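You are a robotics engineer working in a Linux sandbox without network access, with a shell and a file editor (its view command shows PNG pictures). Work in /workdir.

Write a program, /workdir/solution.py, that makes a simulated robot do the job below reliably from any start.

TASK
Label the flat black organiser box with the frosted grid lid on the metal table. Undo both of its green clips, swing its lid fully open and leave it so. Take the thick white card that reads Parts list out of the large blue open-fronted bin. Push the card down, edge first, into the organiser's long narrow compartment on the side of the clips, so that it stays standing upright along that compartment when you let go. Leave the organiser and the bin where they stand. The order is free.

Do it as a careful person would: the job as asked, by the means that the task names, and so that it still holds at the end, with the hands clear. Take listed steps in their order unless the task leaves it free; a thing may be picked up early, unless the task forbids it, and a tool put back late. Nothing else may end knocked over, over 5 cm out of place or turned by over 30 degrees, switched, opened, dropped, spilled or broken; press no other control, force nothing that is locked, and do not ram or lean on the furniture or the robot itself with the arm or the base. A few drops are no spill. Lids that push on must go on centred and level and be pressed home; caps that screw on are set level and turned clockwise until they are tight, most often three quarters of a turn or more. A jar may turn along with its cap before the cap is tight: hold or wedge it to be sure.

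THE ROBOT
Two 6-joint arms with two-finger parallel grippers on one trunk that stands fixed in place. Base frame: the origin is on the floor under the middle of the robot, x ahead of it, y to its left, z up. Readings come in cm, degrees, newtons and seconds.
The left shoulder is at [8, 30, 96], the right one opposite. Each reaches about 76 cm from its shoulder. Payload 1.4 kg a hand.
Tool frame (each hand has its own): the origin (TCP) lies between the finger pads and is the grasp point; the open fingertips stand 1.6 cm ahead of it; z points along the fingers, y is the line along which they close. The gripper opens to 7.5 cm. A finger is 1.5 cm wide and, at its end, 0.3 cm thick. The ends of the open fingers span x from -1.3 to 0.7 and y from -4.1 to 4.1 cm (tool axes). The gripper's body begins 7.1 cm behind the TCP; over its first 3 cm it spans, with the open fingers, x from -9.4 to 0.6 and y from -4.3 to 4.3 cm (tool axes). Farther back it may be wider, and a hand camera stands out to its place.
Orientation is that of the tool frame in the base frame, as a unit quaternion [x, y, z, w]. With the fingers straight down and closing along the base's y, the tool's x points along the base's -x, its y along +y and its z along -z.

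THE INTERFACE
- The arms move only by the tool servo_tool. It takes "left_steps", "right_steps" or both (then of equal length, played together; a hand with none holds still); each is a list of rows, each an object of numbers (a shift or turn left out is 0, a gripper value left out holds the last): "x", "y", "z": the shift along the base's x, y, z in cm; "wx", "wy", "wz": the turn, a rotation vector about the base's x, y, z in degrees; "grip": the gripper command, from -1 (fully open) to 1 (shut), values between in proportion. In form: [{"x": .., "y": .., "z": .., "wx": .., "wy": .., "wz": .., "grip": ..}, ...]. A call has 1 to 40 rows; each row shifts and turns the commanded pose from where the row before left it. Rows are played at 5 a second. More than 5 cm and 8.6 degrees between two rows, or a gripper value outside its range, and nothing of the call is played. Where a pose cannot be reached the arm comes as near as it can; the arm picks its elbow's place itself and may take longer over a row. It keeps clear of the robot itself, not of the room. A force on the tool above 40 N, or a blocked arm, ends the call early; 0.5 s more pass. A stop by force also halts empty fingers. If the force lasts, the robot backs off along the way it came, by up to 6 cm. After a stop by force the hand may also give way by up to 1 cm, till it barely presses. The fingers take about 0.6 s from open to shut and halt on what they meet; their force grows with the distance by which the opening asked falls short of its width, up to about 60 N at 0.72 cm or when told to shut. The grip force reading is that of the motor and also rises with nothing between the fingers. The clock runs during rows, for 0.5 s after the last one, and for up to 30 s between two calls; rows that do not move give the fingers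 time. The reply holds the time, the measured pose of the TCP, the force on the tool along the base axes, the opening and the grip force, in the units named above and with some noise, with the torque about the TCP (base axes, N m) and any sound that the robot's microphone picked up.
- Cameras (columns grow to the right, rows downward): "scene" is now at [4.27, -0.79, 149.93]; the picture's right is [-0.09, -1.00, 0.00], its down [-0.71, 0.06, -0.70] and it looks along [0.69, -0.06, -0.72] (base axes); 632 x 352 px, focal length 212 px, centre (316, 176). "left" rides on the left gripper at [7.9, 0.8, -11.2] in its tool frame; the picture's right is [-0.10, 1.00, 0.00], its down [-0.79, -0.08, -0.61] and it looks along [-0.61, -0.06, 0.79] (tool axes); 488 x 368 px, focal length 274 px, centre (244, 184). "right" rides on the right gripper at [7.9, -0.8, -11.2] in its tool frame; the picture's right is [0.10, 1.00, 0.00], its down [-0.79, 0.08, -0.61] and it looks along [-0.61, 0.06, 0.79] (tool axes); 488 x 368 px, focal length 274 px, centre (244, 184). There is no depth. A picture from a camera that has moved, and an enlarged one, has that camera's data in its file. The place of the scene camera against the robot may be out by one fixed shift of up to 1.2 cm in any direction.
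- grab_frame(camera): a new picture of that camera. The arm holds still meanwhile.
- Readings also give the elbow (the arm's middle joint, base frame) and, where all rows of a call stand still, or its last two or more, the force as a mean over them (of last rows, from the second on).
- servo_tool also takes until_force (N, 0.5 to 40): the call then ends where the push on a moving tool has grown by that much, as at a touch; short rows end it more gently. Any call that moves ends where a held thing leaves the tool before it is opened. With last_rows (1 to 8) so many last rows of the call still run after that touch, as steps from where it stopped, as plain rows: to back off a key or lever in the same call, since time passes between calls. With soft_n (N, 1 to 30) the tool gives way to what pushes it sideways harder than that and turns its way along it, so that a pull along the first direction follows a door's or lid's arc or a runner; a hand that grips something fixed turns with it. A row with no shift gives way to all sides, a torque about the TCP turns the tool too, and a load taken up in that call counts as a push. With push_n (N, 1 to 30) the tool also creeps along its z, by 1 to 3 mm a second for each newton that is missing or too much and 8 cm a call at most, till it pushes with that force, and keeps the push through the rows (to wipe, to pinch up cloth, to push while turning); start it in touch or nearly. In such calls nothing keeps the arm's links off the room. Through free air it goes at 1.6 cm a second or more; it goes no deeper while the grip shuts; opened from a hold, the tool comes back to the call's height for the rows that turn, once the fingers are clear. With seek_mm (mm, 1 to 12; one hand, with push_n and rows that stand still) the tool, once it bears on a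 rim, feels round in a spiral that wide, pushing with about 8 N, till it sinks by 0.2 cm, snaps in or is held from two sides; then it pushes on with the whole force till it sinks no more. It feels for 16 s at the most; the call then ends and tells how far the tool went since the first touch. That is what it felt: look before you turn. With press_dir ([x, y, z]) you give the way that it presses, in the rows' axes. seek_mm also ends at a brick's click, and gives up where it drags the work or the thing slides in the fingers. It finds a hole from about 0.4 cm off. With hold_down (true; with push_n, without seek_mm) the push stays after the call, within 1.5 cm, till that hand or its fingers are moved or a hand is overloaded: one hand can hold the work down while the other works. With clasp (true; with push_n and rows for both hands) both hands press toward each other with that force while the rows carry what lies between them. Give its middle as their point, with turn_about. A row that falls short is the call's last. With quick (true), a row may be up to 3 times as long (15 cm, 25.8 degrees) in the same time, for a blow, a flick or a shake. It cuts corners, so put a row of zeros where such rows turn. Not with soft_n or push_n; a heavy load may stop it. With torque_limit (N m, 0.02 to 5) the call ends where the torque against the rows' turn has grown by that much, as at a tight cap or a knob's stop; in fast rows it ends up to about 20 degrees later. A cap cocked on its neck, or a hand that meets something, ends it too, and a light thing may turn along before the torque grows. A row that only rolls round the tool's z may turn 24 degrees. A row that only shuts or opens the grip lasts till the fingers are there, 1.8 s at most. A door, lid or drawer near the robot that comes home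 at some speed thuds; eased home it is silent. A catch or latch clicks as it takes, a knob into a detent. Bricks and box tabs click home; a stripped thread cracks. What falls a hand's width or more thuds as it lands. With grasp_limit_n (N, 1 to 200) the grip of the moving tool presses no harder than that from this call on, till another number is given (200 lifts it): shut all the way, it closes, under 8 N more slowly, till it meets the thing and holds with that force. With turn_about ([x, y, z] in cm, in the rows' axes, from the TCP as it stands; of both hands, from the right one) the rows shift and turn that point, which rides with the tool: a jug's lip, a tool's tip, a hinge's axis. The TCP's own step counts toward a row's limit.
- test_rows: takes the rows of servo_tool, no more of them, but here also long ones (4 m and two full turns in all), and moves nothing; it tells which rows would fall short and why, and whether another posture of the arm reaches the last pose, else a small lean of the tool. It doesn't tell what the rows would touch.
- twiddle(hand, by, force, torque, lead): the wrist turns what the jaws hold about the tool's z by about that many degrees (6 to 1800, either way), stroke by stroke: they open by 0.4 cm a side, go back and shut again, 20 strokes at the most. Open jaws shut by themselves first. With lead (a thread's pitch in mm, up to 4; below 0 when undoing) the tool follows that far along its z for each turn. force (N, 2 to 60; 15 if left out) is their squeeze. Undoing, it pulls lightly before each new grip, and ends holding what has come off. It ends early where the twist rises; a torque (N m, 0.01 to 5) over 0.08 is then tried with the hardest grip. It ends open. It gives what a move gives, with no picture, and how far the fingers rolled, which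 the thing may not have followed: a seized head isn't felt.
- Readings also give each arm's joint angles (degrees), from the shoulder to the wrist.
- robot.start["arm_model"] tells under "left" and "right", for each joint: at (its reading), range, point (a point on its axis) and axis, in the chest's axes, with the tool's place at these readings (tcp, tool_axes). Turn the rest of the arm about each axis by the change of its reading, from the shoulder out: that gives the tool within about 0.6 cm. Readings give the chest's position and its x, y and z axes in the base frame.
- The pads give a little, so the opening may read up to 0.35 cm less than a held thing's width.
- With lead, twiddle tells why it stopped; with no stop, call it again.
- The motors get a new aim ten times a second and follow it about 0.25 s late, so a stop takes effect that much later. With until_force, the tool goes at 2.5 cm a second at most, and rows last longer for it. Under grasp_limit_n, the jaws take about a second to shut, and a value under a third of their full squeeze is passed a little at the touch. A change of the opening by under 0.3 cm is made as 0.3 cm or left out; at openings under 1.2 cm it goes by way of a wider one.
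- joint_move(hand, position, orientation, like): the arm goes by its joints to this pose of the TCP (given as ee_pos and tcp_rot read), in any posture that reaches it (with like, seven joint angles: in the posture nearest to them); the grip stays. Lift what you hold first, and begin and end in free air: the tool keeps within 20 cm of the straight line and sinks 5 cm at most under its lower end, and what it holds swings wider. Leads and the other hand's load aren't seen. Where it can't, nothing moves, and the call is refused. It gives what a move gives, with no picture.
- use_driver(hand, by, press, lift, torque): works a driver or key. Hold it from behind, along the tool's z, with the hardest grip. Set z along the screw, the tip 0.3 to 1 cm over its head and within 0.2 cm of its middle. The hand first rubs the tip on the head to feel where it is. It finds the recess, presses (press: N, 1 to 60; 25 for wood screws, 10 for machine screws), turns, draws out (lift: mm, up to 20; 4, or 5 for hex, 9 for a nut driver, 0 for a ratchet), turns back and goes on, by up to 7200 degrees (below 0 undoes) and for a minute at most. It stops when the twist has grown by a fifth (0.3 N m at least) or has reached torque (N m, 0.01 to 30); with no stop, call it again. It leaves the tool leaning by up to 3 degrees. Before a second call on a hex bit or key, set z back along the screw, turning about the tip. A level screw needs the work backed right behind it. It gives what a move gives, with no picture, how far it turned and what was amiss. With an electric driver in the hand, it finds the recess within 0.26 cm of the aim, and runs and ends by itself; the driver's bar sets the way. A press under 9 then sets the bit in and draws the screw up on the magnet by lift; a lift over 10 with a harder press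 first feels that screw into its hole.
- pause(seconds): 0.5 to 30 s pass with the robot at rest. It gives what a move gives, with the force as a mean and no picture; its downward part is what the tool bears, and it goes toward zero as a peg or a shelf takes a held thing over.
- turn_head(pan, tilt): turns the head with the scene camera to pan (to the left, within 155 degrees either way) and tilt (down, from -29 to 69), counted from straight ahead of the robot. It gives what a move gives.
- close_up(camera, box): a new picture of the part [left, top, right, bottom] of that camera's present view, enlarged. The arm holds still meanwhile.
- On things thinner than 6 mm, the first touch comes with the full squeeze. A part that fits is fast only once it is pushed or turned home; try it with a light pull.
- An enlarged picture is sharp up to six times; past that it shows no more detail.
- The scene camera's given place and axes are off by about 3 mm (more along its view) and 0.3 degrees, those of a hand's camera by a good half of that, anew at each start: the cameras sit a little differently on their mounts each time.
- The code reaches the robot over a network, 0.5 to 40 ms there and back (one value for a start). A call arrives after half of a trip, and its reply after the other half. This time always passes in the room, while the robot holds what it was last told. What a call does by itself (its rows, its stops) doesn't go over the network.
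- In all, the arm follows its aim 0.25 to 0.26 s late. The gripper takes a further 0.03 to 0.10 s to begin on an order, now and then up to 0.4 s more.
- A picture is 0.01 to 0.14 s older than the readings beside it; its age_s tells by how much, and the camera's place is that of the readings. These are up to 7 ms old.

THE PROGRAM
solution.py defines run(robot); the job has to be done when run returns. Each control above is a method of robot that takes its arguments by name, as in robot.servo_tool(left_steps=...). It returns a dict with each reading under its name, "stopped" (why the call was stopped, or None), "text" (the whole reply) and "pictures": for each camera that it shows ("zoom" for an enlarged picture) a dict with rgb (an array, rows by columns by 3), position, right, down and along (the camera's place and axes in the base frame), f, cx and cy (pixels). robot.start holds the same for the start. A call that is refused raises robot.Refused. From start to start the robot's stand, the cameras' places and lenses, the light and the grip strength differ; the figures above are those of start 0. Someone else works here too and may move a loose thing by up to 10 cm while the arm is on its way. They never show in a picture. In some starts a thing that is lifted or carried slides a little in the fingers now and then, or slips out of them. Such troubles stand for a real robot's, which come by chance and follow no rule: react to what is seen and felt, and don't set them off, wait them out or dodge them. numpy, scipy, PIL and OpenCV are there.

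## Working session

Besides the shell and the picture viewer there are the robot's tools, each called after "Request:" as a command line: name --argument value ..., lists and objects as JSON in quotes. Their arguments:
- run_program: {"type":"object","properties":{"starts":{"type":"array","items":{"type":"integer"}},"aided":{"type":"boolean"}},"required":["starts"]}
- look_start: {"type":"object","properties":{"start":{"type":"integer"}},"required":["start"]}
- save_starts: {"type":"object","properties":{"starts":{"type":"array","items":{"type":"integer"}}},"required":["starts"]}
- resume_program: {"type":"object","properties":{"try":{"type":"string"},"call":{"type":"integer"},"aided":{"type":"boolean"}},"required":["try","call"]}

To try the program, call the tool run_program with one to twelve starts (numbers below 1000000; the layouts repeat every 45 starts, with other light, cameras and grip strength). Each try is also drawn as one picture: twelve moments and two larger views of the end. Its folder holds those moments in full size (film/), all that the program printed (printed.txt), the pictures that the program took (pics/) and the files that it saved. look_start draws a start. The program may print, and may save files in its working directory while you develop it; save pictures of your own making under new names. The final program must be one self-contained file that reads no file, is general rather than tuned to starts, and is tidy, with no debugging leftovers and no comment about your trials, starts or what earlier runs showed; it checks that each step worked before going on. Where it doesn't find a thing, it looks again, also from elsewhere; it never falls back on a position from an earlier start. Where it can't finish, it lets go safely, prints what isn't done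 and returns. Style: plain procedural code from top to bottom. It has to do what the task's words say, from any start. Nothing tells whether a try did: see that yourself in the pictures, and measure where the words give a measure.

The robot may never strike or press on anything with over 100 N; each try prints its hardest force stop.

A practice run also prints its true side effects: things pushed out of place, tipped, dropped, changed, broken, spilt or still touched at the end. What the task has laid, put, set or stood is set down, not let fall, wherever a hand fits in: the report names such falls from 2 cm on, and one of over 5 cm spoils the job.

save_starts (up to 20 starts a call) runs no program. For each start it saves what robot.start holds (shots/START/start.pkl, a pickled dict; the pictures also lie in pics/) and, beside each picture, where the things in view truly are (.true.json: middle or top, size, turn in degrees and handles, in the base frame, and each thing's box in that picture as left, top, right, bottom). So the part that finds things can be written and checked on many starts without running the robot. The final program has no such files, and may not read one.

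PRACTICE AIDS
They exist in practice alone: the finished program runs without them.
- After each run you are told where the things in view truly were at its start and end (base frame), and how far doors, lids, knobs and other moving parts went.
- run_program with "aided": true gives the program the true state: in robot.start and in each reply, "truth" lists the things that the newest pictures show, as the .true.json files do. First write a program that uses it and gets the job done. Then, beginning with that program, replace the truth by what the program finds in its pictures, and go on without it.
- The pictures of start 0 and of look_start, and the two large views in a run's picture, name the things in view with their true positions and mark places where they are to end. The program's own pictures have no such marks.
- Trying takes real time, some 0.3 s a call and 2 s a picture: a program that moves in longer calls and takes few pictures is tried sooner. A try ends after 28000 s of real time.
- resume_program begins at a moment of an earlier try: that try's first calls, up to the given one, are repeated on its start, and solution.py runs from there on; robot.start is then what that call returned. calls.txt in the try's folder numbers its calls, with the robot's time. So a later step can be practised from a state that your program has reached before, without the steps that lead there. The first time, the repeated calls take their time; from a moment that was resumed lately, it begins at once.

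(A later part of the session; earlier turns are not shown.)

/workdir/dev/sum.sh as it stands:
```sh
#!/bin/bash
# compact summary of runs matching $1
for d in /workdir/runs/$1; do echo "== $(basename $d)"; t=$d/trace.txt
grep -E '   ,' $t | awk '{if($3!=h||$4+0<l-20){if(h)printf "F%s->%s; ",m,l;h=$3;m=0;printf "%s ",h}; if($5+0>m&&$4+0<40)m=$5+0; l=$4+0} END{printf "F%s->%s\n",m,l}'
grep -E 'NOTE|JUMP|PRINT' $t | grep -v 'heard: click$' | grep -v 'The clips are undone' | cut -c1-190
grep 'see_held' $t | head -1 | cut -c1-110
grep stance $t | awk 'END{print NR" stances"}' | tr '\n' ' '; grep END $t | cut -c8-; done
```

```bash
cd /workdir; dev/sum.sh '029_*'; for s in 8 14 15; do grep -E '   ,' runs/029_start$s/trace.txt | awk '{printf " %s/%s/F%s%s%s",$4,($3=="left"?$9:$8),$5,$16,$18}'; echo; grep 'sight right' runs/029_start$s/trace.txt | tail -2;  done; grep '   ;' runs/029_start14/trace.txt | tail -19 | cut -c10-
```

```text
== 029_start14
right F7->77; left F5->78
  161 see_held_card moved in hand [-0.8   0.53 -0.04] [-0.87  4.43 -2.15]
4 stances ND | org [49.5, -9.8, 87.5] 2.0 0 clips 75.0 75.0 lid 105.0 bin [51.1, 22.0, 91.2] -90.0 card [46.2, -10.3, 93.6] -178.0 0 [85.4, 101.9]
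== 029_start15
left F8->76; right F6.5->78
  153 see_held_card moved in hand [-0.85 -0.76 -1.27] [-0.55  5.    0.  ]
4 stances ND | org [49.4, -5.0, 87.5] 0.0 0 clips 75.0 75.0 lid 105.0 bin [51.2, 27.0, 91.2] -90.0 card [45.7, -5.5, 93.6] 179.0 0 [85.4, 101.9]
== 029_start8
left F6->77; right F5->72
  160 JUMP parts manual [61.2, 13.6, 97.4] -> [59.1, 13.4, 93.6] -89.0 0 L [58.68, 13.46, 111.54] R [26.86, -37.89, 104.3]
  160 NOTE ['take_card'] stopped in row 4 (left hand): the held thing left the tool; the commanded pose is now the measured one
  164 PRINT Looking again: the left hand was stopped: stopped in row 4 (left hand): the held thing left the tool; the commanded pose is now the measured one
  188 NOTE ['carry_card'] left hand out of reach, approached as far as the arm can: row 14 (row 14: the arm is stretched; short by 0.5 cm and 3.0 degrees)
  194 see_held_card moved in hand [-0.27 -0.19  0.16] [-0.28  2.27  0.91]
4 stances ND | org [59.1, -10.0, 87.5] 0.0 0 clips 73.5 75.0 lid 105.0 bin [61.0, 22.0, 91.2] -90.0 card [55.6, -10.4, 93.6] 180.0 0 [85.4, 101.9]
 1/0.2/F2.5[1.2,3.6] 7/2.5/F2[3.4,3.2] 8/4.3/F3[4.5,4.4] 9/5.0/F4[5.1,3.2] 11/5.6/F5[5.7,4.4] 12/6.3/F6[7.4,4.8] 19/13.0/F2[5.0,2.6] 29/25.4/F2[-0.4,2.6] 34/29.7/F2[-1.5,3.7] 35/31.5/F3[1.5,7.3] 46/41.8/F2[-5.5,3.7] 64/62.7/F2[-0.1,3.1] 77/75.0/F2[-0.7,6.1] 0/-0.0/F2.5[-4.9,0.4] 4/1.7/F2[8.3,0.4] 5/3.1/F3[5.9,2.7] 6/3.6/F4[8.5,1.9] 8/4.2/F5[9.3,1.9] 32/27.3/F2[0.1,0.3] 52/45.9/F2[6.5,0.6] 72/63.5/F2[3.8,2.3]
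  115 sight right greenness [-1.15 -0.06  2.09  5.09 -2.27 -1.  ] 0.94
  117 sight right greenness [-1.32 -0.04  2.1   4.74 -2.7  -1.09] 0.97
 0/0.1/F2.5[-1.5,3.7] 5/2.7/F2[5.5,3.5] 7/4.6/F3[4.0,4.0] 8/5.0/F4[3.6,7.5] 9/5.7/F5[2.8,6.3] 10/6.0/F6[4.7,5.6] 11/6.7/F7[1.2,4.3] 30/25.7/F2[2.7,4.5] 54/52.7/F2[-0.1,5.1] 74/75.0/F2[-0.6,7.0] 76/75.0/F3[-4.2,9.9] 77/75.0/F4[-7.4,10.2] 77/75.0/F5[-9.3,12.0] 1/0.0/F2.5[-2.1,0.0] 7/1.7/F2[5.4,3.5] 9/3.9/F3[2.9,3.3] 12/5.1/F4[3.5,2.5] 13/5.6/F5[5.7,3.8] 25/17.4/F2[4.0,3.2] 34/28.5/F2[1.6,4.6] 49/45.2/F2[0.5,4.3] 69/66.0/F2[-0.1,3.3] 78/75.0/F2[-2.7,5.8]
  110 sight right greenness [ 1.35 -0.93  0.34 -5.3   0.9  -0.07] 0.97
  112 sight right greenness [ 1.26 -0.88  0.26 -5.32  1.17 -0.16] 0.98
 0/0.1/F2.5[-2.2,3.5] 5/1.4/F2[3.6,6.5] 5/1.1/F3[4.4,5.4] 6/1.1/F4[3.4,5.1] 7/1.4/F5[4.2,5.3] 8/1.6/F6[3.5,4.1] 8/1.8/F7[5.8,5.6] 10/3.5/F8[5.6,4.9] 44/36.9/F2[-0.9,1.9] 76/75.0/F2[-0.4,5.3] 0/0.0/F2.5[-1.6,2.5] 4/0.9/F3.5[0.9,3.0] 5/2.0/F4.5[5.7,3.9] 7/2.8/F5.5[4.8,4.3] 9/4.3/F6.5[6.6,4.4] 37/32.1/F2[2.9,2.8] 64/62.2/F2[1.7,2.5] 78/75.0/F2[-3.9,7.2]
  104 sight right greenness [ 0.05  0.18 -0.23 -4.73  0.74  2.27] 0.96
  106 sight right greenness [ 0.05  0.07 -0.27 -4.73  0.74  2.01] 0.98
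; [34.42, -14.87, 93.62] [1.4, 2.2, -3.3] | lid -0.0 org [49.5, -9.8, 87.5] 1.0 0
; [36.03, -13.06, 93.55] [-1.0, -2.7, 0.1] | lid -0.0 org [49.5, -9.8, 87.5] 1.0 0
; [36.01, -12.99, 93.4] [-1.2, -2.1, 1.4] | lid -0.0 org [49.5, -9.8, 87.5] 1.0 0
; [38.23, -11.9, 93.97] [-2.9, -1.3, 1.5] | lid -0.0 org [49.5, -9.8, 87.5] 1.0 0
; [38.39, -11.82, 93.84] [-2.7, -2.5, 0.7] | lid -0.0 org [49.5, -9.8, 87.5] 1.0 0
; [40.17, -11.73, 93.98] [-3.0, -2.4, 1.2] | lid -0.0 org [49.5, -9.8, 87.5] 1.0 0
; [40.16, -11.72, 93.49] [-2.5, -0.6, 1.7] | lid -0.0 org [49.5, -9.8, 87.5] 1.0 0
; [40.3, -11.88, 96.11] [-2.2, 0.3, -4.7] | lid 2.2 org [49.5, -9.8, 87.5] 1.0 0
; [41.8, -11.81, 97.36] [-3.2, 0.0, -1.5] | lid 8.2 org [49.5, -9.8, 87.5] 2.0 0
; [42.76, -11.55, 99.6] [-0.9, 0.4, -5.3] | lid 17.0 org [49.5, -9.8, 87.5] 2.0 0
; [43.87, -11.53, 102.12] [-2.2, 0.2, -3.4] | lid 28.8 org [49.5, -9.8, 87.5] 2.0 0
; [45.71, -11.62, 104.58] [-1.5, -1.5, -4.3] | lid 42.0 org [49.5, -9.8, 87.5] 2.0 0
; [47.54, -11.79, 107.21] [-4.5, -2.6, -1.8] | lid 55.7 org [49.5, -9.8, 87.5] 2.0 0
; [50.41, -11.45, 107.79] [-4.3, -1.9, -3.1] | lid 67.3 org [49.5, -9.8, 87.5] 2.0 0
; [52.99, -11.32, 108.33] [-5.8, -3.8, -1.9] | lid 78.8 org [49.5, -9.8, 87.5] 2.0 0
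; [55.96, -11.3, 108.48] [-1.9, -0.8, 1.3] | lid 92.7 org [49.5, -9.8, 87.5] 2.0 0
; [58.5, -11.45, 107.68] [-6.6, -2.9, -1.4] | lid 105.0 org [49.5, -9.8, 87.5] 2.0 0
; [56.24, -11.6, 107.58] [3.8, 2.6, 1.3] | lid 105.0 org [49.5, -9.8, 87.5] 2.0 0
; [46.16, -11.76, 108.15] [5.1, 3.5, 0.7] | lid 105.0 org [49.5, -9.8, 87.5] 2.0 0
```

```bash
cd /workdir; wc dev/sol.py; sed -n 1,330p dev/sol.py
```

```text
  713  3893 31503 dev/sol.py
"""Undo the organiser's clips, swing its lid open and stand the "Parts list" card in it.

Lengths are in cm, angles in degrees. The organiser's own frame has its origin on the
table under its middle, x from the clips toward the hinge and z up.
"""
import itertools

import cv2
import numpy as np
from scipy.ndimage import gaussian_filter1d, map_coordinates
from scipy.optimize import least_squares
from scipy.spatial.transform import Rotation


# ---------------------------------------------------------------- geometry

def turned(x=0, y=0, z=0):
    return Rotation.from_rotvec([x, y, z], degrees=True).as_matrix()


def turn_between(start, end):
    return Rotation.from_matrix(end @ start.T).as_rotvec(degrees=True)


def pointing(pitch, yaw=0, roll=0):
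    """Tool axes with the fingers swung forward from straight down by pitch."""
    return turned(z=yaw) @ turned(y=-pitch) @ np.diag([-1.0, 1, -1]) @ turned(z=roll)


def cuboid(x, y, z):
    return np.array(list(itertools.product(x, y, z)), float)


def on(thing, points):
    """Points of a thing's own frame in the base frame."""
    return np.asarray(points, float) @ thing["axes"].T + thing["origin"]


def upright(x, y, z, yaw):
    return {"origin": np.array([x, y, z]), "axes": turned(z=yaw), "yaw": yaw}


EDGES = [(a, a | bit) for a in range(8) for bit in (1, 2, 4) if not a & bit]
CLIP_Y = (-8, 8)
CLIP_PIVOT = np.array([-7.8, 0, 2.5])
CLIP = np.array([cuboid((-8.95, -8.57), (-2, 2), (2.13, 2.87)),
                 cuboid((-8.95, -8.67), (-2, 2), (5.1, 6.4)),
                 cuboid((-8.95, -7.67), (-2, 2), (6.35, 6.53)),
                 cuboid((-8.95, -8.67), (-2, -1.29), (2.8, 5.2)),
                 cuboid((-8.95, -8.67), (1.29, 2), (2.8, 5.2)),
                 cuboid((-8.7, -7.7), (-2, -1.29), (2.13, 2.87)),
                 cuboid((-8.7, -7.7), (1.29, 2), (2.13, 2.87))])
LID_PIVOT = np.array([7.4, 0, 5.3])
LID_GRID = np.vstack([np.linspace([x, -10, 0.3], [x, 10, 0.3], 30) for x in (-11.1, -7.4, -3.7)]
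                     + [np.linspace([-13, y, 0.3], [-2, y, 0.3], 15) for y in 3.6 * np.arange(-2.5, 3)])
COMPARTMENT_X = -3.7
FLOOR_Z = 0.4
RIM_Z = 5.0
BIN = cuboid((-10.3, 10.3), (-11.55, 7.5), (0, 12.5))[None]

# The card's frame: origin in the middle of its lower edge, the lettered face toward -x.
CARD_EDGES = np.array([cuboid((-0.6, 0.6), (-7.5, 7.5), (16.45, 16.5)),
                       cuboid((-0.6, 0.6), (7.45, 7.5), (8, 16.5))])
LETTERS = np.array([[-0.6, y, z] for y, z in (
    (4.91, 11.48), (1.50, 10.61), (-0.77, 10.92), (-2.76, 10.99), (-5.07, 10.71),
    (3.01, 5.57), (1.55, 5.05), (1.56, 7.14), (-0.63, 5.04), (-2.90, 5.33))])
CARD_GRIP = np.array([0, 2.7, 14.8])
CARD_WEIGHT = 2.0


def clip_solids(box, angles):
    return on(box, np.concatenate([(CLIP - CLIP_PIVOT) @ turned(y=-angle).T + CLIP_PIVOT + [0, y, 0]
                                   for angle, y in zip(angles, CLIP_Y)]))


def on_lid(angle, points):
    """Points given from the hinge of the shut lid, in the organiser's frame."""
    return np.asarray(points, float) @ turned(y=angle).T + LID_PIVOT


# ---------------------------------------------------------------- arms

SIDE = {"left": 1, "right": -1}
JOINT_STIFFNESS = np.array([80, 80, 80, 80, 10, 10, 10.0])
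MOST_GIVE = 6.5
readings = {}


def tool(hand):
    return (np.array(readings[hand + "_ee_pos"]),
            Rotation.from_quat(readings[hand + "_tcp_rot"]).as_matrix())


def play(robot, hand, rows, **options):
    readings.update(robot.servo_tool(**{hand + "_steps": rows}, **options))
    if readings["stopped"]:
        raise RuntimeError(f"the {hand} hand was stopped: {readings['stopped']}")


def shift(robot, hand, by, turn=(0, 0, 0), step=3.0):
    count = int(max(np.linalg.norm(by) / step, np.linalg.norm(turn) / 7)) + 1
    row = dict(zip(("x", "y", "z", "wx", "wy", "wz"), (np.r_[by, turn] / count).tolist()))
    for first in range(0, count, 40):
        play(robot, hand, [row] * min(40, count - first))


def move(robot, hand, position, axes, passes=1, step=3.0):
    """Go to a pose; further passes take out what the soft joints leave of the error."""
    for _ in range(passes):
        now, now_axes = tool(hand)
        shift(robot, hand, position - now, turn_between(now_axes, axes), step)


def grip(robot, hand, gap, force=200):
    play(robot, hand, [{"grip": 1 - gap / 3.75}], grasp_limit_n=force)


def posture(model, angles):
    """The tool's place and axes at these joint angles, and each joint's axis and a point on it."""
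    turn, offset, axes, points = np.eye(3), np.zeros(3), [], []
    for axis, point, rest, angle in zip(np.array(model["axis"]), np.array(model["point"]), model["at"], angles):
        axes.append(turn @ axis)
        points.append(turn @ point + offset)
        joint = turned(*axis * (angle - rest))
        offset, turn = offset + turn @ (point - joint @ point), turn @ joint
    return turn @ model["tcp"] + offset, turn @ np.transpose(model["tool_axes"]), axes, points


def give_for(robot, hand, force):
    """Shift and turn of the command that make the soft arm push with this force at its tips.

    The push is cut down where the arm would lag so far that it counts as blocked.
    """
    model, angles = robot.start["arm_model"][hand], readings[hand + "_joint angles"]
    position, axes, joint_axes, joint_points = posture(model, angles)
    levers = np.cross(joint_axes, position + 1.6 * axes[:, 2] - joint_points)
    bend = levers @ force / 100 / JOINT_STIFFNESS
    bend *= min(1, MOST_GIVE / np.linalg.norm(bend @ levers))
    bent, bent_axes, _, _ = posture(model, angles + np.degrees(bend))
    return bent - position, turn_between(axes, bent_axes)


def pitch_to_reach(hand, position, least):
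    """The farther from its shoulder a hand works, the flatter it has to point."""
    distance = np.hypot(position[0] - 8, position[1] - 30 * SIDE[hand])
    return float(np.clip(2.4 * (distance - 39), least, 65))


def park(robot, hand):
    home = np.array([27, 38 * SIDE[hand], 104.0])
    position, axes = tool(hand)
    if np.linalg.norm(position - home) < 3:
        return
    if position[0] > 33 and abs(position[1]) < 28:
        move(robot, hand, np.array([31, position[1], max(position[2], 102)]), axes)
    move(robot, hand, home, pointing(45))


# ---------------------------------------------------------------- pictures

def picture(robot, camera):
    return robot.grab_frame(camera=camera)["pictures"][camera]


def close_up(robot, whole, points):
    """An enlarged scene picture that holds these points."""
    pixels = project(whole, points).reshape(-1, 2)
    size = np.array(whole["rgb"].shape[1::-1])
    half = size * np.clip((np.ptp(pixels, axis=0) / size).max(), 1 / 6, 1) / 2
    middle = np.clip((pixels.min(0) + pixels.max(0)) / 2, half, size - half)
    box = np.r_[middle - half, middle + half].round().astype(int).tolist()
    return robot.close_up(camera="scene", box=box)["pictures"]["zoom"]


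def project(pic, points):
    seen = (points - pic["position"]) @ np.array([pic["right"], pic["down"], pic["along"]]).T
    return pic["f"] * seen[..., :2] / np.maximum(seen[..., 2:], 1) + [pic["cx"] - 0.5, pic["cy"] - 0.5]


def ray(pic, pixel):
    across = (np.asarray(pixel) + 0.5 - [pic["cx"], pic["cy"]]) / pic["f"]
    return across @ np.array([pic["right"], pic["down"]]) + pic["along"]


def sample(image, pixels, order=1):
    return map_coordinates(image, [pixels[..., 1], pixels[..., 0]], order=order, mode="nearest")


def draw(pic, solids):
    mask = np.zeros(pic["rgb"].shape[:2], np.uint8)
    for corners in project(pic, solids):
        cv2.fillConvexPoly(mask, cv2.convexHull(np.round(corners * 16).astype(np.int32)), 1, shift=4)
    return mask


def colours(pic, blur=0.8):
    return cv2.split(cv2.GaussianBlur(pic["rgb"].astype(np.float32), (0, 0), blur))


def greenness(pic):
    red, green, blue = colours(pic, 0.1)
    return np.maximum(np.minimum(green - red, 4 * (green - blue) + 20), 0)


def green_mask(pic):
    red, green, blue = colours(pic)
    return ((green > 1.6 * red + 15) & (green > 1.05 * blue)).astype(np.uint8)


def blue_mask(pic):
    red, green, blue = colours(pic)
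    return (blue > 1.7 * np.maximum(red, green) + 6).astype(np.uint8)


def blueness(pic):
    red, green, blue = colours(pic, 0.1)
    return 150 * np.maximum(blue - np.maximum(red, green), 0) / (blue + 20)


def whiteness(pic):
    return pic["rgb"].min(2).astype(np.float32)


def white_in_bin(pic):
    """Whiteness inside the outline of the largest blue patch."""
    contours, _ = cv2.findContours(blue_mask(pic), cv2.RETR_EXTERNAL, cv2.CHAIN_APPROX_SIMPLE)
    inside = np.zeros(pic["rgb"].shape[:2], np.uint8)
    if contours:
        cv2.fillConvexPoly(inside, cv2.convexHull(max(contours, key=cv2.contourArea)), 1)
    return whiteness(pic) * cv2.erode(inside, np.ones((5, 5)))


def patches(mask, least, most=np.inf):
    """Middles of a mask's patches of this size, the largest first."""
    _, _, stats, middles = cv2.connectedComponentsWithStats(mask.astype(np.uint8))
    areas = stats[:, cv2.CC_STAT_AREA]
    return middles[[i for i in np.argsort(-areas) if i and least < areas[i] < most]]


def outline(pic, solids):
    """Points on the solids' silhouette: as blends of their corners, in pixels, and their normals."""
    corners = project(pic, solids).reshape(-1, 2)
    blends, normals = [np.zeros((0, len(corners)))], [np.zeros((0, 2))]
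    for first, (a, b) in itertools.product(range(0, len(corners), 8), EDGES):
        along = corners[first + b] - corners[first + a]
        count = int(min(np.linalg.norm(along), 400) / 4)
        if count:
            blend = np.zeros((count, len(corners)))
            blend[:, first + a] = (np.arange(count) + 0.5) / count
            blend[:, first + b] = 1 - blend[:, first + a]
            blends.append(blend)
            normals.append(np.tile([along[1], -along[0]] / np.linalg.norm(along), (count, 1)))
    blends, normals, mask = np.vstack(blends), np.vstack(normals), draw(pic, solids)
    pixels = project(pic, blends @ solids.reshape(-1, 3))
    outward = sample(mask, pixels - 1.6 * normals, 0).astype(int) - sample(mask, pixels + 1.6 * normals, 0)
    keep = (outward != 0) & (pixels > 3).all(1) & (pixels < np.array(mask.shape[::-1]) - 4).all(1)
    return blends[keep], pixels[keep], (normals * outward[:, None])[keep]


def fit(pic, image, model, guess, spread, start=None, reaches=(20, 14, 10, 7, 5, 3, 3)):
    """Tune a model's figures till its silhouette lies where the image falls off.

    Gives the figures and the share of the silhouette that found its edge.
    """
    figures = np.array(guess if start is None else start, float)
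    prior = 1 / np.square(spread)
    for reach in reaches:
        blends, pixels, normals = outline(pic, model(figures))
        if len(pixels) < 20:
            return figures, 0.0
        offsets = np.arange(-reach, reach + 0.1, 0.25)
        profiles = sample(image, pixels[:, None] + offsets[:, None] * normals[:, None])
        fall = -4 * gaussian_filter1d(profiles, 3, axis=1, order=1, mode="nearest")
        edges = pixels + offsets[np.argmax(fall * np.exp(-0.5 * (offsets / reach) ** 2), 1), None] * normals
        found = fall.max(1) > 4

        def misfit(values):
            return ((project(pic, blends @ model(values).reshape(-1, 3)) - edges) * normals).sum(1)[found]

        for _ in range(3):
            errors = misfit(figures)
            slopes = np.array([misfit(figures + nudge) - errors for nudge in 0.01 * np.eye(len(figures))]) / 0.01
            weighted = slopes * 0.25 / (1 + (4 * errors / reach) ** 2)
            figures -= np.linalg.solve(weighted @ slopes.T + np.diag(prior),
                                       weighted @ errors + prior * (figures - guess))
    return figures, (abs(misfit(figures)) < 1.2).sum() / len(pixels)


def contrast(pic, image, solids):
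    """How much brighter the image is on the solids than round about them."""
    shape = draw(pic, solids)
    ring = cv2.dilate(shape, np.ones((15, 15), np.uint8)) - shape
    return cv2.mean(image, shape)[0] - cv2.mean(image, ring)[0] if ring.any() else 0


def best_shift(pic, image, solids, reach, step):
    """The shift across the view at which the solids have the most contrast."""
    steps = np.arange(-reach, reach + step / 2, step)
    shifts = np.array(list(itertools.product(steps, steps))) @ [pic["right"], pic["down"]]
    return max(shifts, key=lambda by: contrast(pic, image, solids + by))


def overlap(pic, mask, solids):
    """How well the solids cover the mask round about them, from 0 to 1."""
    shape = draw(pic, solids)
    near = cv2.dilate(shape, np.ones((31, 31), np.uint8))
    return (shape & mask).sum() / max((shape | mask & near).sum(), 1)


# ---------------------------------------------------------------- finding things

def clip_pairs(pic):
    """Pairs of green spots that may be the clips, with the pose they suggest; darkest wall first."""
    pairs = []
    for spots in itertools.permutations(patches(cv2.dilate(green_mask(pic), np.ones((3, 3))), 25, 900), 2):
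        right, left = [-way / way[2] for way in ray(pic, spots)]
        apart = left - right
        yaw = np.degrees(np.arctan2(-apart[0], apart[1]))
        middle = pic["position"] + (left + right) / 2 * np.ptp(CLIP_Y) / np.linalg.norm(apart)
        if abs(yaw) < 60 and 25 < middle[0] < 75 and abs(middle[1]) < 50 and 65 < middle[2] < 110:
            pose = np.r_[middle - turned(z=yaw) @ [-9.2, 0, 3.8], yaw]
            wall = on(upright(*pose), np.linspace([-7.4, -5, 3], [-7.4, 5, 3], 11))
            pairs.append((np.median(sample(pic["rgb"].max(2), project(pic, wall))), spots, pose))
    return [pair[1:] for pair in sorted(pairs, key=lambda pair: pair[0])[:2]]


def fit_organiser(whole, spots, pose, pic):
    """Fit the clips in an enlarged picture, trying each of them shut and undone."""
    def model(figures):
        return clip_solids(upright(*figures[:4]), figures[4:])
```

```bash
cd /workdir; sed -n 330,800p dev/sol.py; cat dev/dbg.py; cat dev/sum.sh
```

```text
        return clip_solids(upright(*figures[:4]), figures[4:])

    def off_the_spots(trial, angles):
        return (project(whole, model(np.r_[trial, angles]).reshape(2, -1, 3).mean(1)) - spots).ravel()

    mask, image, results = green_mask(pic), greenness(pic), []
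    for angles in itertools.product((0, 72), repeat=2):
        guess = np.r_[least_squares(off_the_spots, pose, args=(angles,)).x, angles]
        guess[:3] += best_shift(pic, image, model(guess), 1.5, 0.3)
        figures, _ = fit(pic, image, model, guess, [3, 3, 3, 10, 10, 10], reaches=(10, 10, 7, 7, 5, 5, 3, 3))
        results.append((overlap(pic, mask, model(figures)), figures))
    score, figures = max(results, key=lambda result: result[0])
    return {**upright(*figures[:4]), "clips": figures[4:], "whole": whole, "view": pic} if score > 0.6 else None


def see_organiser(robot):
    """The organiser as the scene camera shows it now, or None."""
    whole = picture(robot, "scene")
    for spots, pose in clip_pairs(whole):
        surroundings = on(upright(*pose), cuboid((-12, 8), (-14, 14), (0, 27)))
        box = fit_organiser(whole, spots, pose, close_up(robot, whole, surroundings))
        if box:
            return box
    return None


def find_organiser(robot):
    """Take both hands out of the view and look for the organiser, turning the head if need be."""
    for hand in SIDE:
        park(robot, hand)
    for pan, tilt in ((0, 50), (-25, 55), (25, 55), (0, 35)):
        if np.abs(np.subtract(readings["head pan, tilt"], (pan, tilt))).max() > 2:
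            readings.update(robot.turn_head(pan=pan, tilt=tilt))
        box = see_organiser(robot)
        if box:
            return box
    raise RuntimeError("the organiser was not found")


def lid_angle(box):
    """The opening at which the lid's grid covers the thin bright lines of the picture."""
    pic = box["view"]
    lines = cv2.morphologyEx(cv2.GaussianBlur(whiteness(pic), (0, 0), 1), cv2.MORPH_TOPHAT, np.ones((11, 11)))
    lines = cv2.GaussianBlur(np.minimum(lines, 25), (0, 0), 1.5)
    return max(range(112), key=lambda angle: sample(lines, project(pic, on(box, on_lid(angle, LID_GRID)))).mean())


def fit_card_in_bin(pic, bin_):
    """Search the bin for the card's white top and near edge, then fit them."""
    line = np.vstack([np.linspace([0, -4, 16.5], [0, 7.5, 16.5], 20), np.linspace([0, 7.5, 16], [0, 7.5, 9], 10)])
    feet = on(bin_, cuboid(np.arange(-6, 6.1, 0.5), np.arange(-13, 11, 0.4), [FLOOR_Z]))[:, None]
    white, trials = cv2.GaussianBlur(white_in_bin(pic), (0, 0), 2), []
    for yaw in range(45, 136, 5):
        middle, left, right = [sample(white, project(pic, feet + (line + [x, 0, 0]) @ turned(z=yaw).T)).mean(1)
                               for x in (0, 1.3, -1.3)]
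        scores = middle - 0.6 * left - 0.3 * right
        trials.append((scores.max(), np.r_[feet[scores.argmax(), 0], yaw, 0]))
    score, guess = max(trials, key=lambda trial: trial[0])

    def card(figures):
        return {**upright(*figures[:4]), "axes": turned(z=figures[3]) @ turned(y=figures[4])}

    figures, share = fit(pic, whiteness(pic), lambda figures: on(card(figures), CARD_EDGES), guess,
                         [2, 2, 0.02, 8, 8], reaches=(8, 8, 6, 5, 3, 3))
    return card(figures) if score > 50 and share > 0.4 else None


def find_bin_and_card(robot, box):
    """The large blue bin on the organiser's table, and the card that stands in it."""
    whole, table = box["whole"], box["origin"][2]
    for way in ray(whole, patches(blue_mask(whole), 800)):
        middle = whole["position"] + way * (table + 6 - whole["position"][2]) / way[2]
        if not (way[2] < 0 and 30 < middle[0] < 80 and abs(middle[1]) < 60):
            continue
        pic = close_up(robot, whole, middle + cuboid((-13, 13), (-16, 16), (-6, 10)))
        guess = np.r_[middle[:2], table, 0]
        fits = [fit(pic, blueness(pic), lambda figures: on(upright(*figures), BIN), guess + [0, 0, 0, yaw],
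                    [5, 5, 0.02, 15], reaches=(40, 30, 20, 14, 10, 7, 5, 3)) for yaw in (-20, 0, 20)]
        figures, share = max(fits, key=lambda result: result[1])
        card = fit_card_in_bin(pic, upright(*figures)) if share > 0.4 else None
        if card:
            return upright(*figures), card
    raise RuntimeError("no card was found standing in the bin")


def read_card(pic, expected):
    """The card's pose from the middles of its printed letters, or None if they are not seen."""
    grey = np.mean(colours(pic, 0.6), axis=0)
    paper = cv2.morphologyEx(grey, cv2.MORPH_CLOSE, np.ones((19, 19)))
    spots = patches((grey < 0.55 * paper) & (paper > 70), 10, 1500)
    middle = LETTERS.mean(0)
    spots = spots[np.linalg.norm(spots - project(pic, on(expected, middle)), axis=1) < 0.2 * pic["f"]]
    if len(spots) < 7:
        return None

    def card(change):
        axes = expected["axes"] @ turned(*change[3:])
        return {"origin": on(expected, middle) + change[:3] - axes @ middle, "axes": axes}

    def pair_up(pixels):
        distances = np.linalg.norm(pixels[..., None, :] - spots, axis=-1)
        return spots[distances.argmin(-1)], distances.min(-1)

    trials = []
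    for droop, lean in itertools.product(range(-32, 33, 4), (-12, -6, 0, 6, 12)):
        pixels = project(pic, on(card(np.r_[0, 0, 0, droop, lean, 0]), LETTERS))
        matches, distances = pair_up(pixels + (spots - pixels[[3, 8], None]).reshape(-1, 1, 2))
        costs = np.minimum(distances, 12).sum(1)
        trials.append((costs.min(), matches[costs.argmin()], distances[costs.argmin()]))
    _, matches, distances = min(trials, key=lambda trial: trial[0])
    change = np.zeros(6)
    for limit in (12, 4, 1.5):
        good = distances < limit
        if good.sum() < 7:
            return None
        change = least_squares(lambda trial: (project(pic, on(card(trial), LETTERS)) - matches)[good].ravel(),
                               change, loss="soft_l1", f_scale=0.5).x
        matches, distances = pair_up(project(pic, on(card(change), LETTERS)))
    return card(change)


def sight(robot, hand, solids, image_of):
    """Compare solids that the scene camera placed with the hand camera's view of them.

    Gives the shift and turn by which the hand truly lies off its readings.
    """
    pic, tcp = picture(robot, hand), tool(hand)[0]
    image = image_of(pic)

    def model(error):
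        return (solids - tcp - error[:3]) @ turned(*error[3:]) + tcp

    start = np.r_[-best_shift(pic, image, solids, 3.6, 0.4), 0, 0, 0]
    error, share = fit(pic, image, model, np.zeros(6), [1.5, 1.5, 1.5, 4, 4, 4], start)
    if share < 0.45 or np.linalg.norm(error[:3]) > 4 or np.linalg.norm(error[3:]) > 12:
        raise RuntimeError(f"the {hand} hand does not see its work where it was")
    return error[:3], turned(*error[3:])


def sight_clips(robot, hand, box):
    return sight(robot, hand, clip_solids(box, box["clips"]), greenness)


def confirm_card(robot, card):
    """Make sure that the left hand's camera shows the card's white edge where it was."""
    pic, edges = picture(robot, "left"), on(card, CARD_EDGES)
    image = white_in_bin(pic)
    if contrast(pic, image, edges + best_shift(pic, image, edges, 2.4, 0.3)) < 40:
        raise RuntimeError("the card is no longer where it was")


# ---------------------------------------------------------------- the clips

def swing_clip(robot, hand, box, pivot, first):
    """Pull the gripped clip from its first angle round to its stop, harder where its catch holds it."""
    start, start_axes = tool(hand)
    arm = np.array([-0.85, 0, 3.75])
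    held = start_axes.T @ (pivot + box["axes"] @ turned(y=-first) @ arm - start)
    aim, aim_axes, force, last = start, start_axes, 1.5, first
    for _ in range(30):
        position, axes = tool(hand)
        now = box["axes"].T @ (position + axes @ held - pivot)
        angle = np.degrees(np.arctan2(-now[0], now[2]) - np.arctan2(-arm[0], arm[2]))
        if angle > 78 or (angle > 62 and force > 5):
            break
        force, last = (min(force + 1, 14) if angle - last < 4 else 2), angle
        goal = min(angle + 8, 82)
        pull = box["axes"] @ turned(y=-angle - 12 if angle > 25 else 5) @ [-force, 0, 0]
        give, give_turn = give_for(robot, hand, pull)
        axes = turned(*box["axes"][:, 1] * -0.3 * (goal - first)) @ start_axes
        position = pivot + box["axes"] @ turned(y=-goal) @ arm - axes @ held + give
        axes = turned(*give_turn) @ axes
        shift(robot, hand, position - aim, turn_between(aim_axes, axes), step=0.6)
        aim, aim_axes = position, axes
    position, axes = tool(hand)
    shift(robot, hand, position - aim, turn_between(aim_axes, axes))


def clips_undone(box):
    return min(box["clips"]) > 67


def undo_clip(robot, box):
    """One hand holds the light box down by its lid while the other takes a shut clip by its sides."""
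    first, y = min(zip(box["clips"], CLIP_Y))
    side = np.sign(y)
    hand, holder = ("left", "right") if side > 0 else ("right", "left")
    rest = on(box, [-3, -3.5 * side, 6.1])
    holding = pointing(pitch_to_reach(holder, rest, 22), box["yaw"] + 35 * side)
    rest = rest - holding @ [0.3, 0, 1.6]
    pivot = on(box, CLIP_PIVOT + [0, y, 0])
    top = pivot + box["axes"] @ turned(y=-first) @ [-0.5, 0, 3.55]
    working = pointing(pitch_to_reach(hand, top, 35), box["yaw"])
    top = top - 1.6 * working[:, 2]

    grip(robot, holder, 0)
    move(robot, holder, on(box, [-16, -8 * side, 16]), holding)
    move(robot, holder, rest + [0, 0, 4], holding)
    grip(robot, hand, 7.5)
    move(robot, hand, on(box, [-18, 1.5 * y, 14]), working)
    move(robot, hand, on(box, [-12.5, y, 9]), working, passes=2)
    off, _ = sight_clips(robot, hand, box)

    move(robot, holder, rest - off + [0, 0, 1], holding, passes=2, step=1.5)
    shift(robot, holder, [0, 0, -1.3], step=0.5)
    press, press_turn = give_for(robot, holder, [0, 0, -12])
    shift(robot, holder, press, press_turn, step=0.5)
    try:
        off, tilt = sight_clips(robot, hand, box)
        grip(robot, hand, 5.6)
        move(robot, hand, top - off - 1.5 * working[:, 2], tilt.T @ working, passes=2)
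        move(robot, hand, top - off, tilt.T @ working, passes=2, step=0.5)
        grip(robot, hand, 0, force=12)
        if not 3.4 < readings[hand + "_finger_gap"] < 4.5:
            raise RuntimeError("the fingers missed the clip")
        swing_clip(robot, hand, box, pivot - off, first)
    finally:
        grip(robot, hand, 5.6)
        shift(robot, hand, box["axes"] @ [-3, 0, 5])
        shift(robot, holder, -press, -press_turn, step=1)
        shift(robot, holder, [0, 0, 5])


# ---------------------------------------------------------------- the lid

def lid_open(box):
    return lid_angle(box) > 101


def swing_lid(robot, box):
    """Lift the lid's lip on the lower of two open fingers and carry it round to its stop."""
    angle = lid_angle(box)
    axes = pointing(75, box["yaw"], -90)
    finger = axes @ [-0.3, 3.75, 1.6]
    grip(robot, "right", 7.5)
    move(robot, "right", on(box, [-18, -2, 12]), pointing(60, box["yaw"], -60))
    off, tilt = np.zeros(3), np.eye(3)

    def finger_to(point, passes=1, step=1.0):
        move(robot, "right", on(box, point) - finger - off, tilt.T @ axes, passes, step)

    for x, y in ((-14.5, -4), (-11.5, -3)):
        finger_to([x, y, 3.8], passes=2, step=2)
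        off, tilt = sight_clips(robot, "right", box)
    if angle < 15:
        finger_to([-9.2, -2, 4.1], passes=2)
        finger_to([-7.5, -2, 3.9], passes=2, step=0.5)
        shift(robot, "right", box["axes"] @ [0.3, 0, 3.6], step=0.5)
    else:
        finger_to(on_lid(max(angle - 20, 7), [-19, -2, -0.3]))
    for goal in np.linspace(max(angle - 20, 10), 107, 9):
        finger_to(on_lid(goal, [-13.3, -2, -0.3]))
    shift(robot, "right", box["axes"] @ [-3, 0, 0.5], step=0.5)
    shift(robot, "right", box["axes"] @ [-10, 0, 0])


# ---------------------------------------------------------------- the card

def take_card(robot, bin_, card):
    """Grip the card by its faces near its upper corner and lift it out; gives its pose in the hand."""
    axes = card["axes"] @ pointing(80, -90)
    hold = on(card, CARD_GRIP)
    back = card["axes"][:, 1]
    grip(robot, "left", 7.5)
    move(robot, "left", hold + 15 * back + [0, 0, 8], pointing(40, card["yaw"] - 90))
    move(robot, "left", hold + 10 * back + [0, 0, 7], pointing(40, card["yaw"] - 90), passes=2)
    confirm_card(robot, card)
    move(robot, "left", hold + 8 * back + [0, 0, 1], axes, passes=2)
    off, tilt = sight(robot, "left", on(bin_, BIN), blueness)
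    grip(robot, "left", 5.5)
    move(robot, "left", hold - off, tilt.T @ axes, passes=2, step=1.5)
    grip(robot, "left", 0)
    if not 0.9 < readings["left_finger_gap"] < 1.35:
        raise RuntimeError("the fingers do not hold the card alone")
    position, axes = tool("left")
    sag, sag_turn = give_for(robot, "left", [0, 0, CARD_WEIGHT])
    shift(robot, "left", sag + [0, 0, 2], sag_turn, step=0.7)
    for height in (4, 16):
        move(robot, "left", position + [0, 0, height], axes, step=1.5)
    return {"origin": axes.T @ (card["origin"] - off - position), "axes": axes.T @ card["axes"]}


def stance(box, card):
    """The card's foot, and its droop, lean and twist, in the organiser's frame."""
    return (box["axes"].T @ (card["origin"] - box["origin"]),
            box["axes"].T @ turn_between(box["axes"], card["axes"]))


def carry_card(robot, box, held, y, height, passes=2, step=1.5):
    """Bring the card upright over the compartment with its lower edge at this height."""
    axes = box["axes"] @ held["axes"].T
    move(robot, "left", on(box, [COMPARTMENT_X + 0.5, y, height]) - axes @ held["origin"], axes, passes, step)


def see_held_card(robot, held):
    """Measure the organiser and the card in one picture; gives them and the card's pose in the hand."""
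    position, axes = tool("left")
    for _ in range(2):
        box = see_organiser(robot)
        card = box and read_card(box["view"], {"origin": position + axes @ held["origin"],
                                               "axes": axes @ held["axes"]})
        if card:
            return box, card, {"origin": axes.T @ (card["origin"] - position), "axes": axes.T @ card["axes"]}
    raise RuntimeError("the card is not seen over the organiser")


def stand_card(robot, box, held):
    """Lower the card into the compartment, plumb it, push it to the floor and let go once it stands."""
    y = -0.5
    carry_card(robot, box, held, y + 6, 14, passes=1, step=3)
    carry_card(robot, box, held, y, RIM_Z + 3)
    box, card, held = see_held_card(robot, held)
    carry_card(robot, box, held, y, RIM_Z + 1.5)
    for _ in range(8):
        carry_card(robot, box, held, y, FLOOR_Z + 1.5, step=1)
        box, card, held = see_held_card(robot, held)
        foot, (droop, lean, twist) = stance(box, card)
        if abs(lean) > 1.2 or abs(droop) > 2 or abs(twist) > 4 or abs(foot[0] - COMPARTMENT_X) > 1.4:
            continue
        press, press_turn = give_for(robot, "left", [0, 0, -CARD_WEIGHT])
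        shift(robot, "left", press + [0, 0, FLOOR_Z - foot[2]], press_turn, step=0.3)
        box, card, _ = see_held_card(robot, held)
        foot, (droop, lean, twist) = stance(box, card)
        if abs(lean) < 2.2 and foot[2] < FLOOR_Z + 0.5:
            for gap in (1.8, 2.6, 7.5):
                grip(robot, "left", gap)
            robot.pause(seconds=1)
            box, card, held = see_held_card(robot, held)
            if stands(box, card):
                shift(robot, "left", [0, 0, 8], step=1.5)
                return
            grip(robot, "left", 0)
        shift(robot, "left", -press, -press_turn, step=0.5)
    raise RuntimeError("the card would not stand")


def stands(box, card):
    foot, (droop, lean, twist) = stance(box, card)
    return (abs(foot[0] - COMPARTMENT_X) < 2.5 and abs(foot[1]) < 4.5 and foot[2] < FLOOR_Z + 1
            and max(abs(droop), abs(lean)) < 4 and abs(twist) < 12)


def card_stands(box):
    card = read_card(box["view"], {"origin": on(box, [COMPARTMENT_X, 0, FLOOR_Z]), "axes": box["axes"]})
    return card is not None and stands(box, card)


def move_card(robot, box):
    try:
        stand_card(robot, box, take_card(robot, *find_bin_and_card(robot, box)))
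    except RuntimeError:
        grip(robot, "left", 7.5)
        shift(robot, "left", [0, 0, 5])
        raise


# ---------------------------------------------------------------- the job

def work_until(robot, box, done, step, tries):
    """Do a step, and look again after it, until it is seen to be done."""
    while not done(box):
        if not tries:
            raise RuntimeError("no tries are left")
        tries -= 1
        try:
            step(robot, box)
        except (RuntimeError, robot.Refused) as trouble:
            print("Looking again:", trouble)
        box = find_organiser(robot)
    return box


def run(robot):
    readings.update(robot.start)
    to_do = ["undo the clips", "open the lid", "stand the card in the organiser"]
    try:
        box = work_until(robot, find_organiser(robot), clips_undone, undo_clip, tries=7)
        to_do.pop(0)
        box = work_until(robot, box, lid_open, swing_lid, tries=4)
        to_do.pop(0)
        work_until(robot, box, card_stands, move_card, tries=4)
        print("The clips are undone, the lid is open and the card stands in the organiser.")
    except (RuntimeError, robot.Refused) as trouble:
        print(f"Not done: {', '.join(to_do)} ({trouble}).")


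import pickle, inspect, builtins
np.set_printoptions(precision=2,suppress=True,linewidth=170)
ARM={'left': {'at': [0.08, 26.69, 0.0, 93.19, 59.76, 90.38, -0.24], 'range': [[-148.0, 173.0], [-88.0, 118.0], [0.0, 0.0], [2.0, 175.0], [-88.0, 88.0], [2.0, 178.0], [-118.0, 118.0]], 'point': [[6.0, 30.0, -4.09], [8.0, 29.99, 0.0], [8.0, 29.99, 0.0], [19.86, 29.98, 23.59], [44.09, 29.94, 16.58], [48.09, 29.94, 9.21], [44.16, 29.97, 5.65]], 'axis': [[0.0, 0.0, -1.0], [0.0015, 1.0, 0.0], [0.0, 0.0, 0.0], [0.0015, 1.0, 0.0], [0.0015, 1.0, 0.0], [1.0, -0.0015, 0.0062], [-0.0062, -0.0066, 1.0]], 'slides': [False, False, False, False, False, False, False], 'tcp': [39.84, 30.08, -7.47], 'tool_axes': [[-1.0, 0.0057, -0.0062], [0.0057, 1.0, 0.0066], [0.0062, 0.0066, -1.0]]}, 'right': {'at': [-0.27, 26.86, 0.0, 93.34, 60.54, 89.94, -0.31], 'range': [[-148.0, 173.0], [-88.0, 118.0], [0.0, 0.0], [2.0, 175.0], [-88.0, 88.0], [2.0, 178.0], [-118.0, 118.0]], 'point': [[6.0, -30.0, -4.09], [8.0, -30.01, 0.0], [8.0, -30.01, 0.0], [19.93, -30.06, 23.55], [44.12, -30.17, 16.41], [47.97, -30.19, 8.96], [43.98, -30.17, 5.48]], 'axis': [[0.0, 0.0, 1.0], [0.0046, 1.0, 0.0], [0.0, 0.0, 0.0], [0.0046, 1.0, 0.0], [0.0046, 1.0, 0.0], [-0.9999, 0.0046, 0.0131], [-0.0131, 0.0012, -0.9999]], 'slides': [False, False, False, False, False, False, False], 'tcp': [39.41, -30.16, -7.56], 'tool_axes': [[-0.9999, -0.0008, 0.0131], [-0.0008, 1.0, 0.0012], [-0.0131, 0.0012, -0.9999]]}}
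LOG=[]; TRUTH={}; TR=open('trace.txt','w')
def tr(*a): builtins.print(f"{readings.get('time',0):5.0f}",*a,file=TR,flush=True)
def print(*a): builtins.print(*a); tr('PRINT',*a)
def tr_truth(*names):
    T=TRUTH; g=lambda n,*k:' '.join(str(T[n].get(x)) for x in k) if n in T else ''
    d=dict(clips=g('near organiser front clip','now')+' '+g('near organiser rear clip','now'),lid=g('near organiser lid','now'),org=g('parts organiser','centre','yaw','tilt'),bin=g('stacking bin','centre','yaw'),card=g('parts manual','centre','yaw','tilt','foot_top_z'))
    return '| '+' '.join(f'{n} {d[n]}' for n in names) if T else ''
class Spy:
    def __init__(s,r): s.r=r; s.start=dict(r.start); s.Refused=r.Refused; s.start['arm_model']=s.start.get('arm_model') or ARM; s.note(r.start,'start')
    def note(s,rep,name):
        for t in rep.get('truth') or []:
            old=TRUTH.get(t['name'])
            if old and 'yaw' in t and 'tilt' in t and 'centre' in t and 'near org' not in t['name'] and np.linalg.norm(np.subtract(old['centre'],t['centre']))>1.0 and not(t['name']=='parts manual' and 0.7<rep.get('left_finger_gap',readings['left_finger_gap'])<1.6):
                tr('JUMP',t['name'],old['centre'],'->',t['centre'],t['yaw'],t['tilt'],'L',rep.get('left_ee_pos'),'R',rep.get('right_ee_pos'))
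            TRUTH[t['name']]=t
        by=[f.function for f in inspect.stack(0)[2:9]]
        for c,p in (rep.get('pictures') or {}).items():
            LOG.append(dict(cam=c,pic=p,r={k:v for k,v in readings.items() if k not in('pictures','truth','text')},truth=dict(TRUTH),by=by))
        if name=='servo_tool':
            odd=[l for l in rep['text'].split('\n') if not l.startswith(('time','left_','right_','chest','head','left joints','right joints','stops so far'))]
            if odd: tr('NOTE',[b for b in by if b not in('play','shift','move','w','g')][:1],' '.join(odd)[:200])
            if 'swing_lid' in by: tr('   ;',rep['right_ee_pos'],rep['right_force'],tr_truth('lid','org'))
            if 'take_card' in by or 'stand_card' in by: tr('   .',rep['left_ee_pos'],rep['left_finger_gap'],tr_truth('card'))
    def __getattr__(s,n):
        f=getattr(s.r,n)
        def g(**k):
            rep=f(**k); s.note(rep,n); return rep
        return g
def wrap(name,show):
    f=globals()[name]
    def w(*a,**k):
        r=f(*a,**k); t=show(r,*a)
        if t: tr(name,t)
        return r
    globals()[name]=w
LAST={}
wrap('fit',lambda r,*a:LAST.update(fit=r))
_sight=sight
def sight(*a,**k):
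    try: return _sight(*a,**k)
    finally: tr('sight',a[1],a[3].__name__,LAST['fit'][0],round(LAST['fit'][1],2))
wrap('find_organiser',lambda b,*a:f"{b['origin']} {b['yaw']:.1f} {b['clips']} {tr_truth('org','clips','lid')}")
wrap('lid_angle',lambda r,*a:str(r))
wrap('find_bin_and_card',lambda r,*a:f"{r[0]['origin']} {r[0]['yaw']:.1f} {r[1]['origin']} {turn_between(turned(z=90),r[1]['axes'])} {LAST['fit'][1]:.2f} {tr_truth('bin','card')}")
wrap('stance',lambda r,*a:f"{r[0]} {r[1]} {tr_truth('card')}" if inspect.stack(0)[2].function!='stands' or 1 else '')
_give=give_for
def give_for(robot,hand,force):
    f=inspect.stack(0)[1]
    if f.function=='swing_clip': tr('   ,',hand,round(f.frame.f_locals['angle']),f.frame.f_locals['force'],tr_truth('clips','org'),readings[hand+'_force'])
    return _give(robot,hand,force)
wrap('see_held_card',lambda r,robot,held:f"moved in hand {r[1]['axes'].T@tool('left')[1]@(r[2]['origin']-held['origin'])} {r[1]['axes'].T@tool('left')[1]@turn_between(held['axes'],r[2]['axes'])}")
_con=contrast
def contrast(*a):
    r=_con(*a)
    if inspect.currentframe().f_back.f_code.co_name=='confirm_card': tr('confirm',round(r))
    return r
_run=run
def run(robot):
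    try: _run(Spy(robot))
    finally:
        tr('END',tr_truth('org','clips','lid','bin','card')); pickle.dump(LOG,open('log.pkl','wb'))
#!/bin/bash
# compact summary of runs matching $1
for d in /workdir/runs/$1; do echo "== $(basename $d)"; t=$d/trace.txt
grep -E '   ,' $t | awk '{if($3!=h||$4+0<l-20){if(h)printf "F%s->%s; ",m,l;h=$3;m=0;printf "%s ",h}; if($5+0>m&&$4+0<40)m=$5+0; l=$4+0} END{printf "F%s->%s\n",m,l}'
grep -E 'NOTE|JUMP|PRINT' $t | grep -v 'heard: click$' | grep -v 'The clips are undone' | cut -c1-190
grep 'see_held' $t | head -1 | cut -c1-110
grep stance $t | awk 'END{print NR" stances"}' | tr '\n' ' '; grep END $t | cut -c8-; done
```

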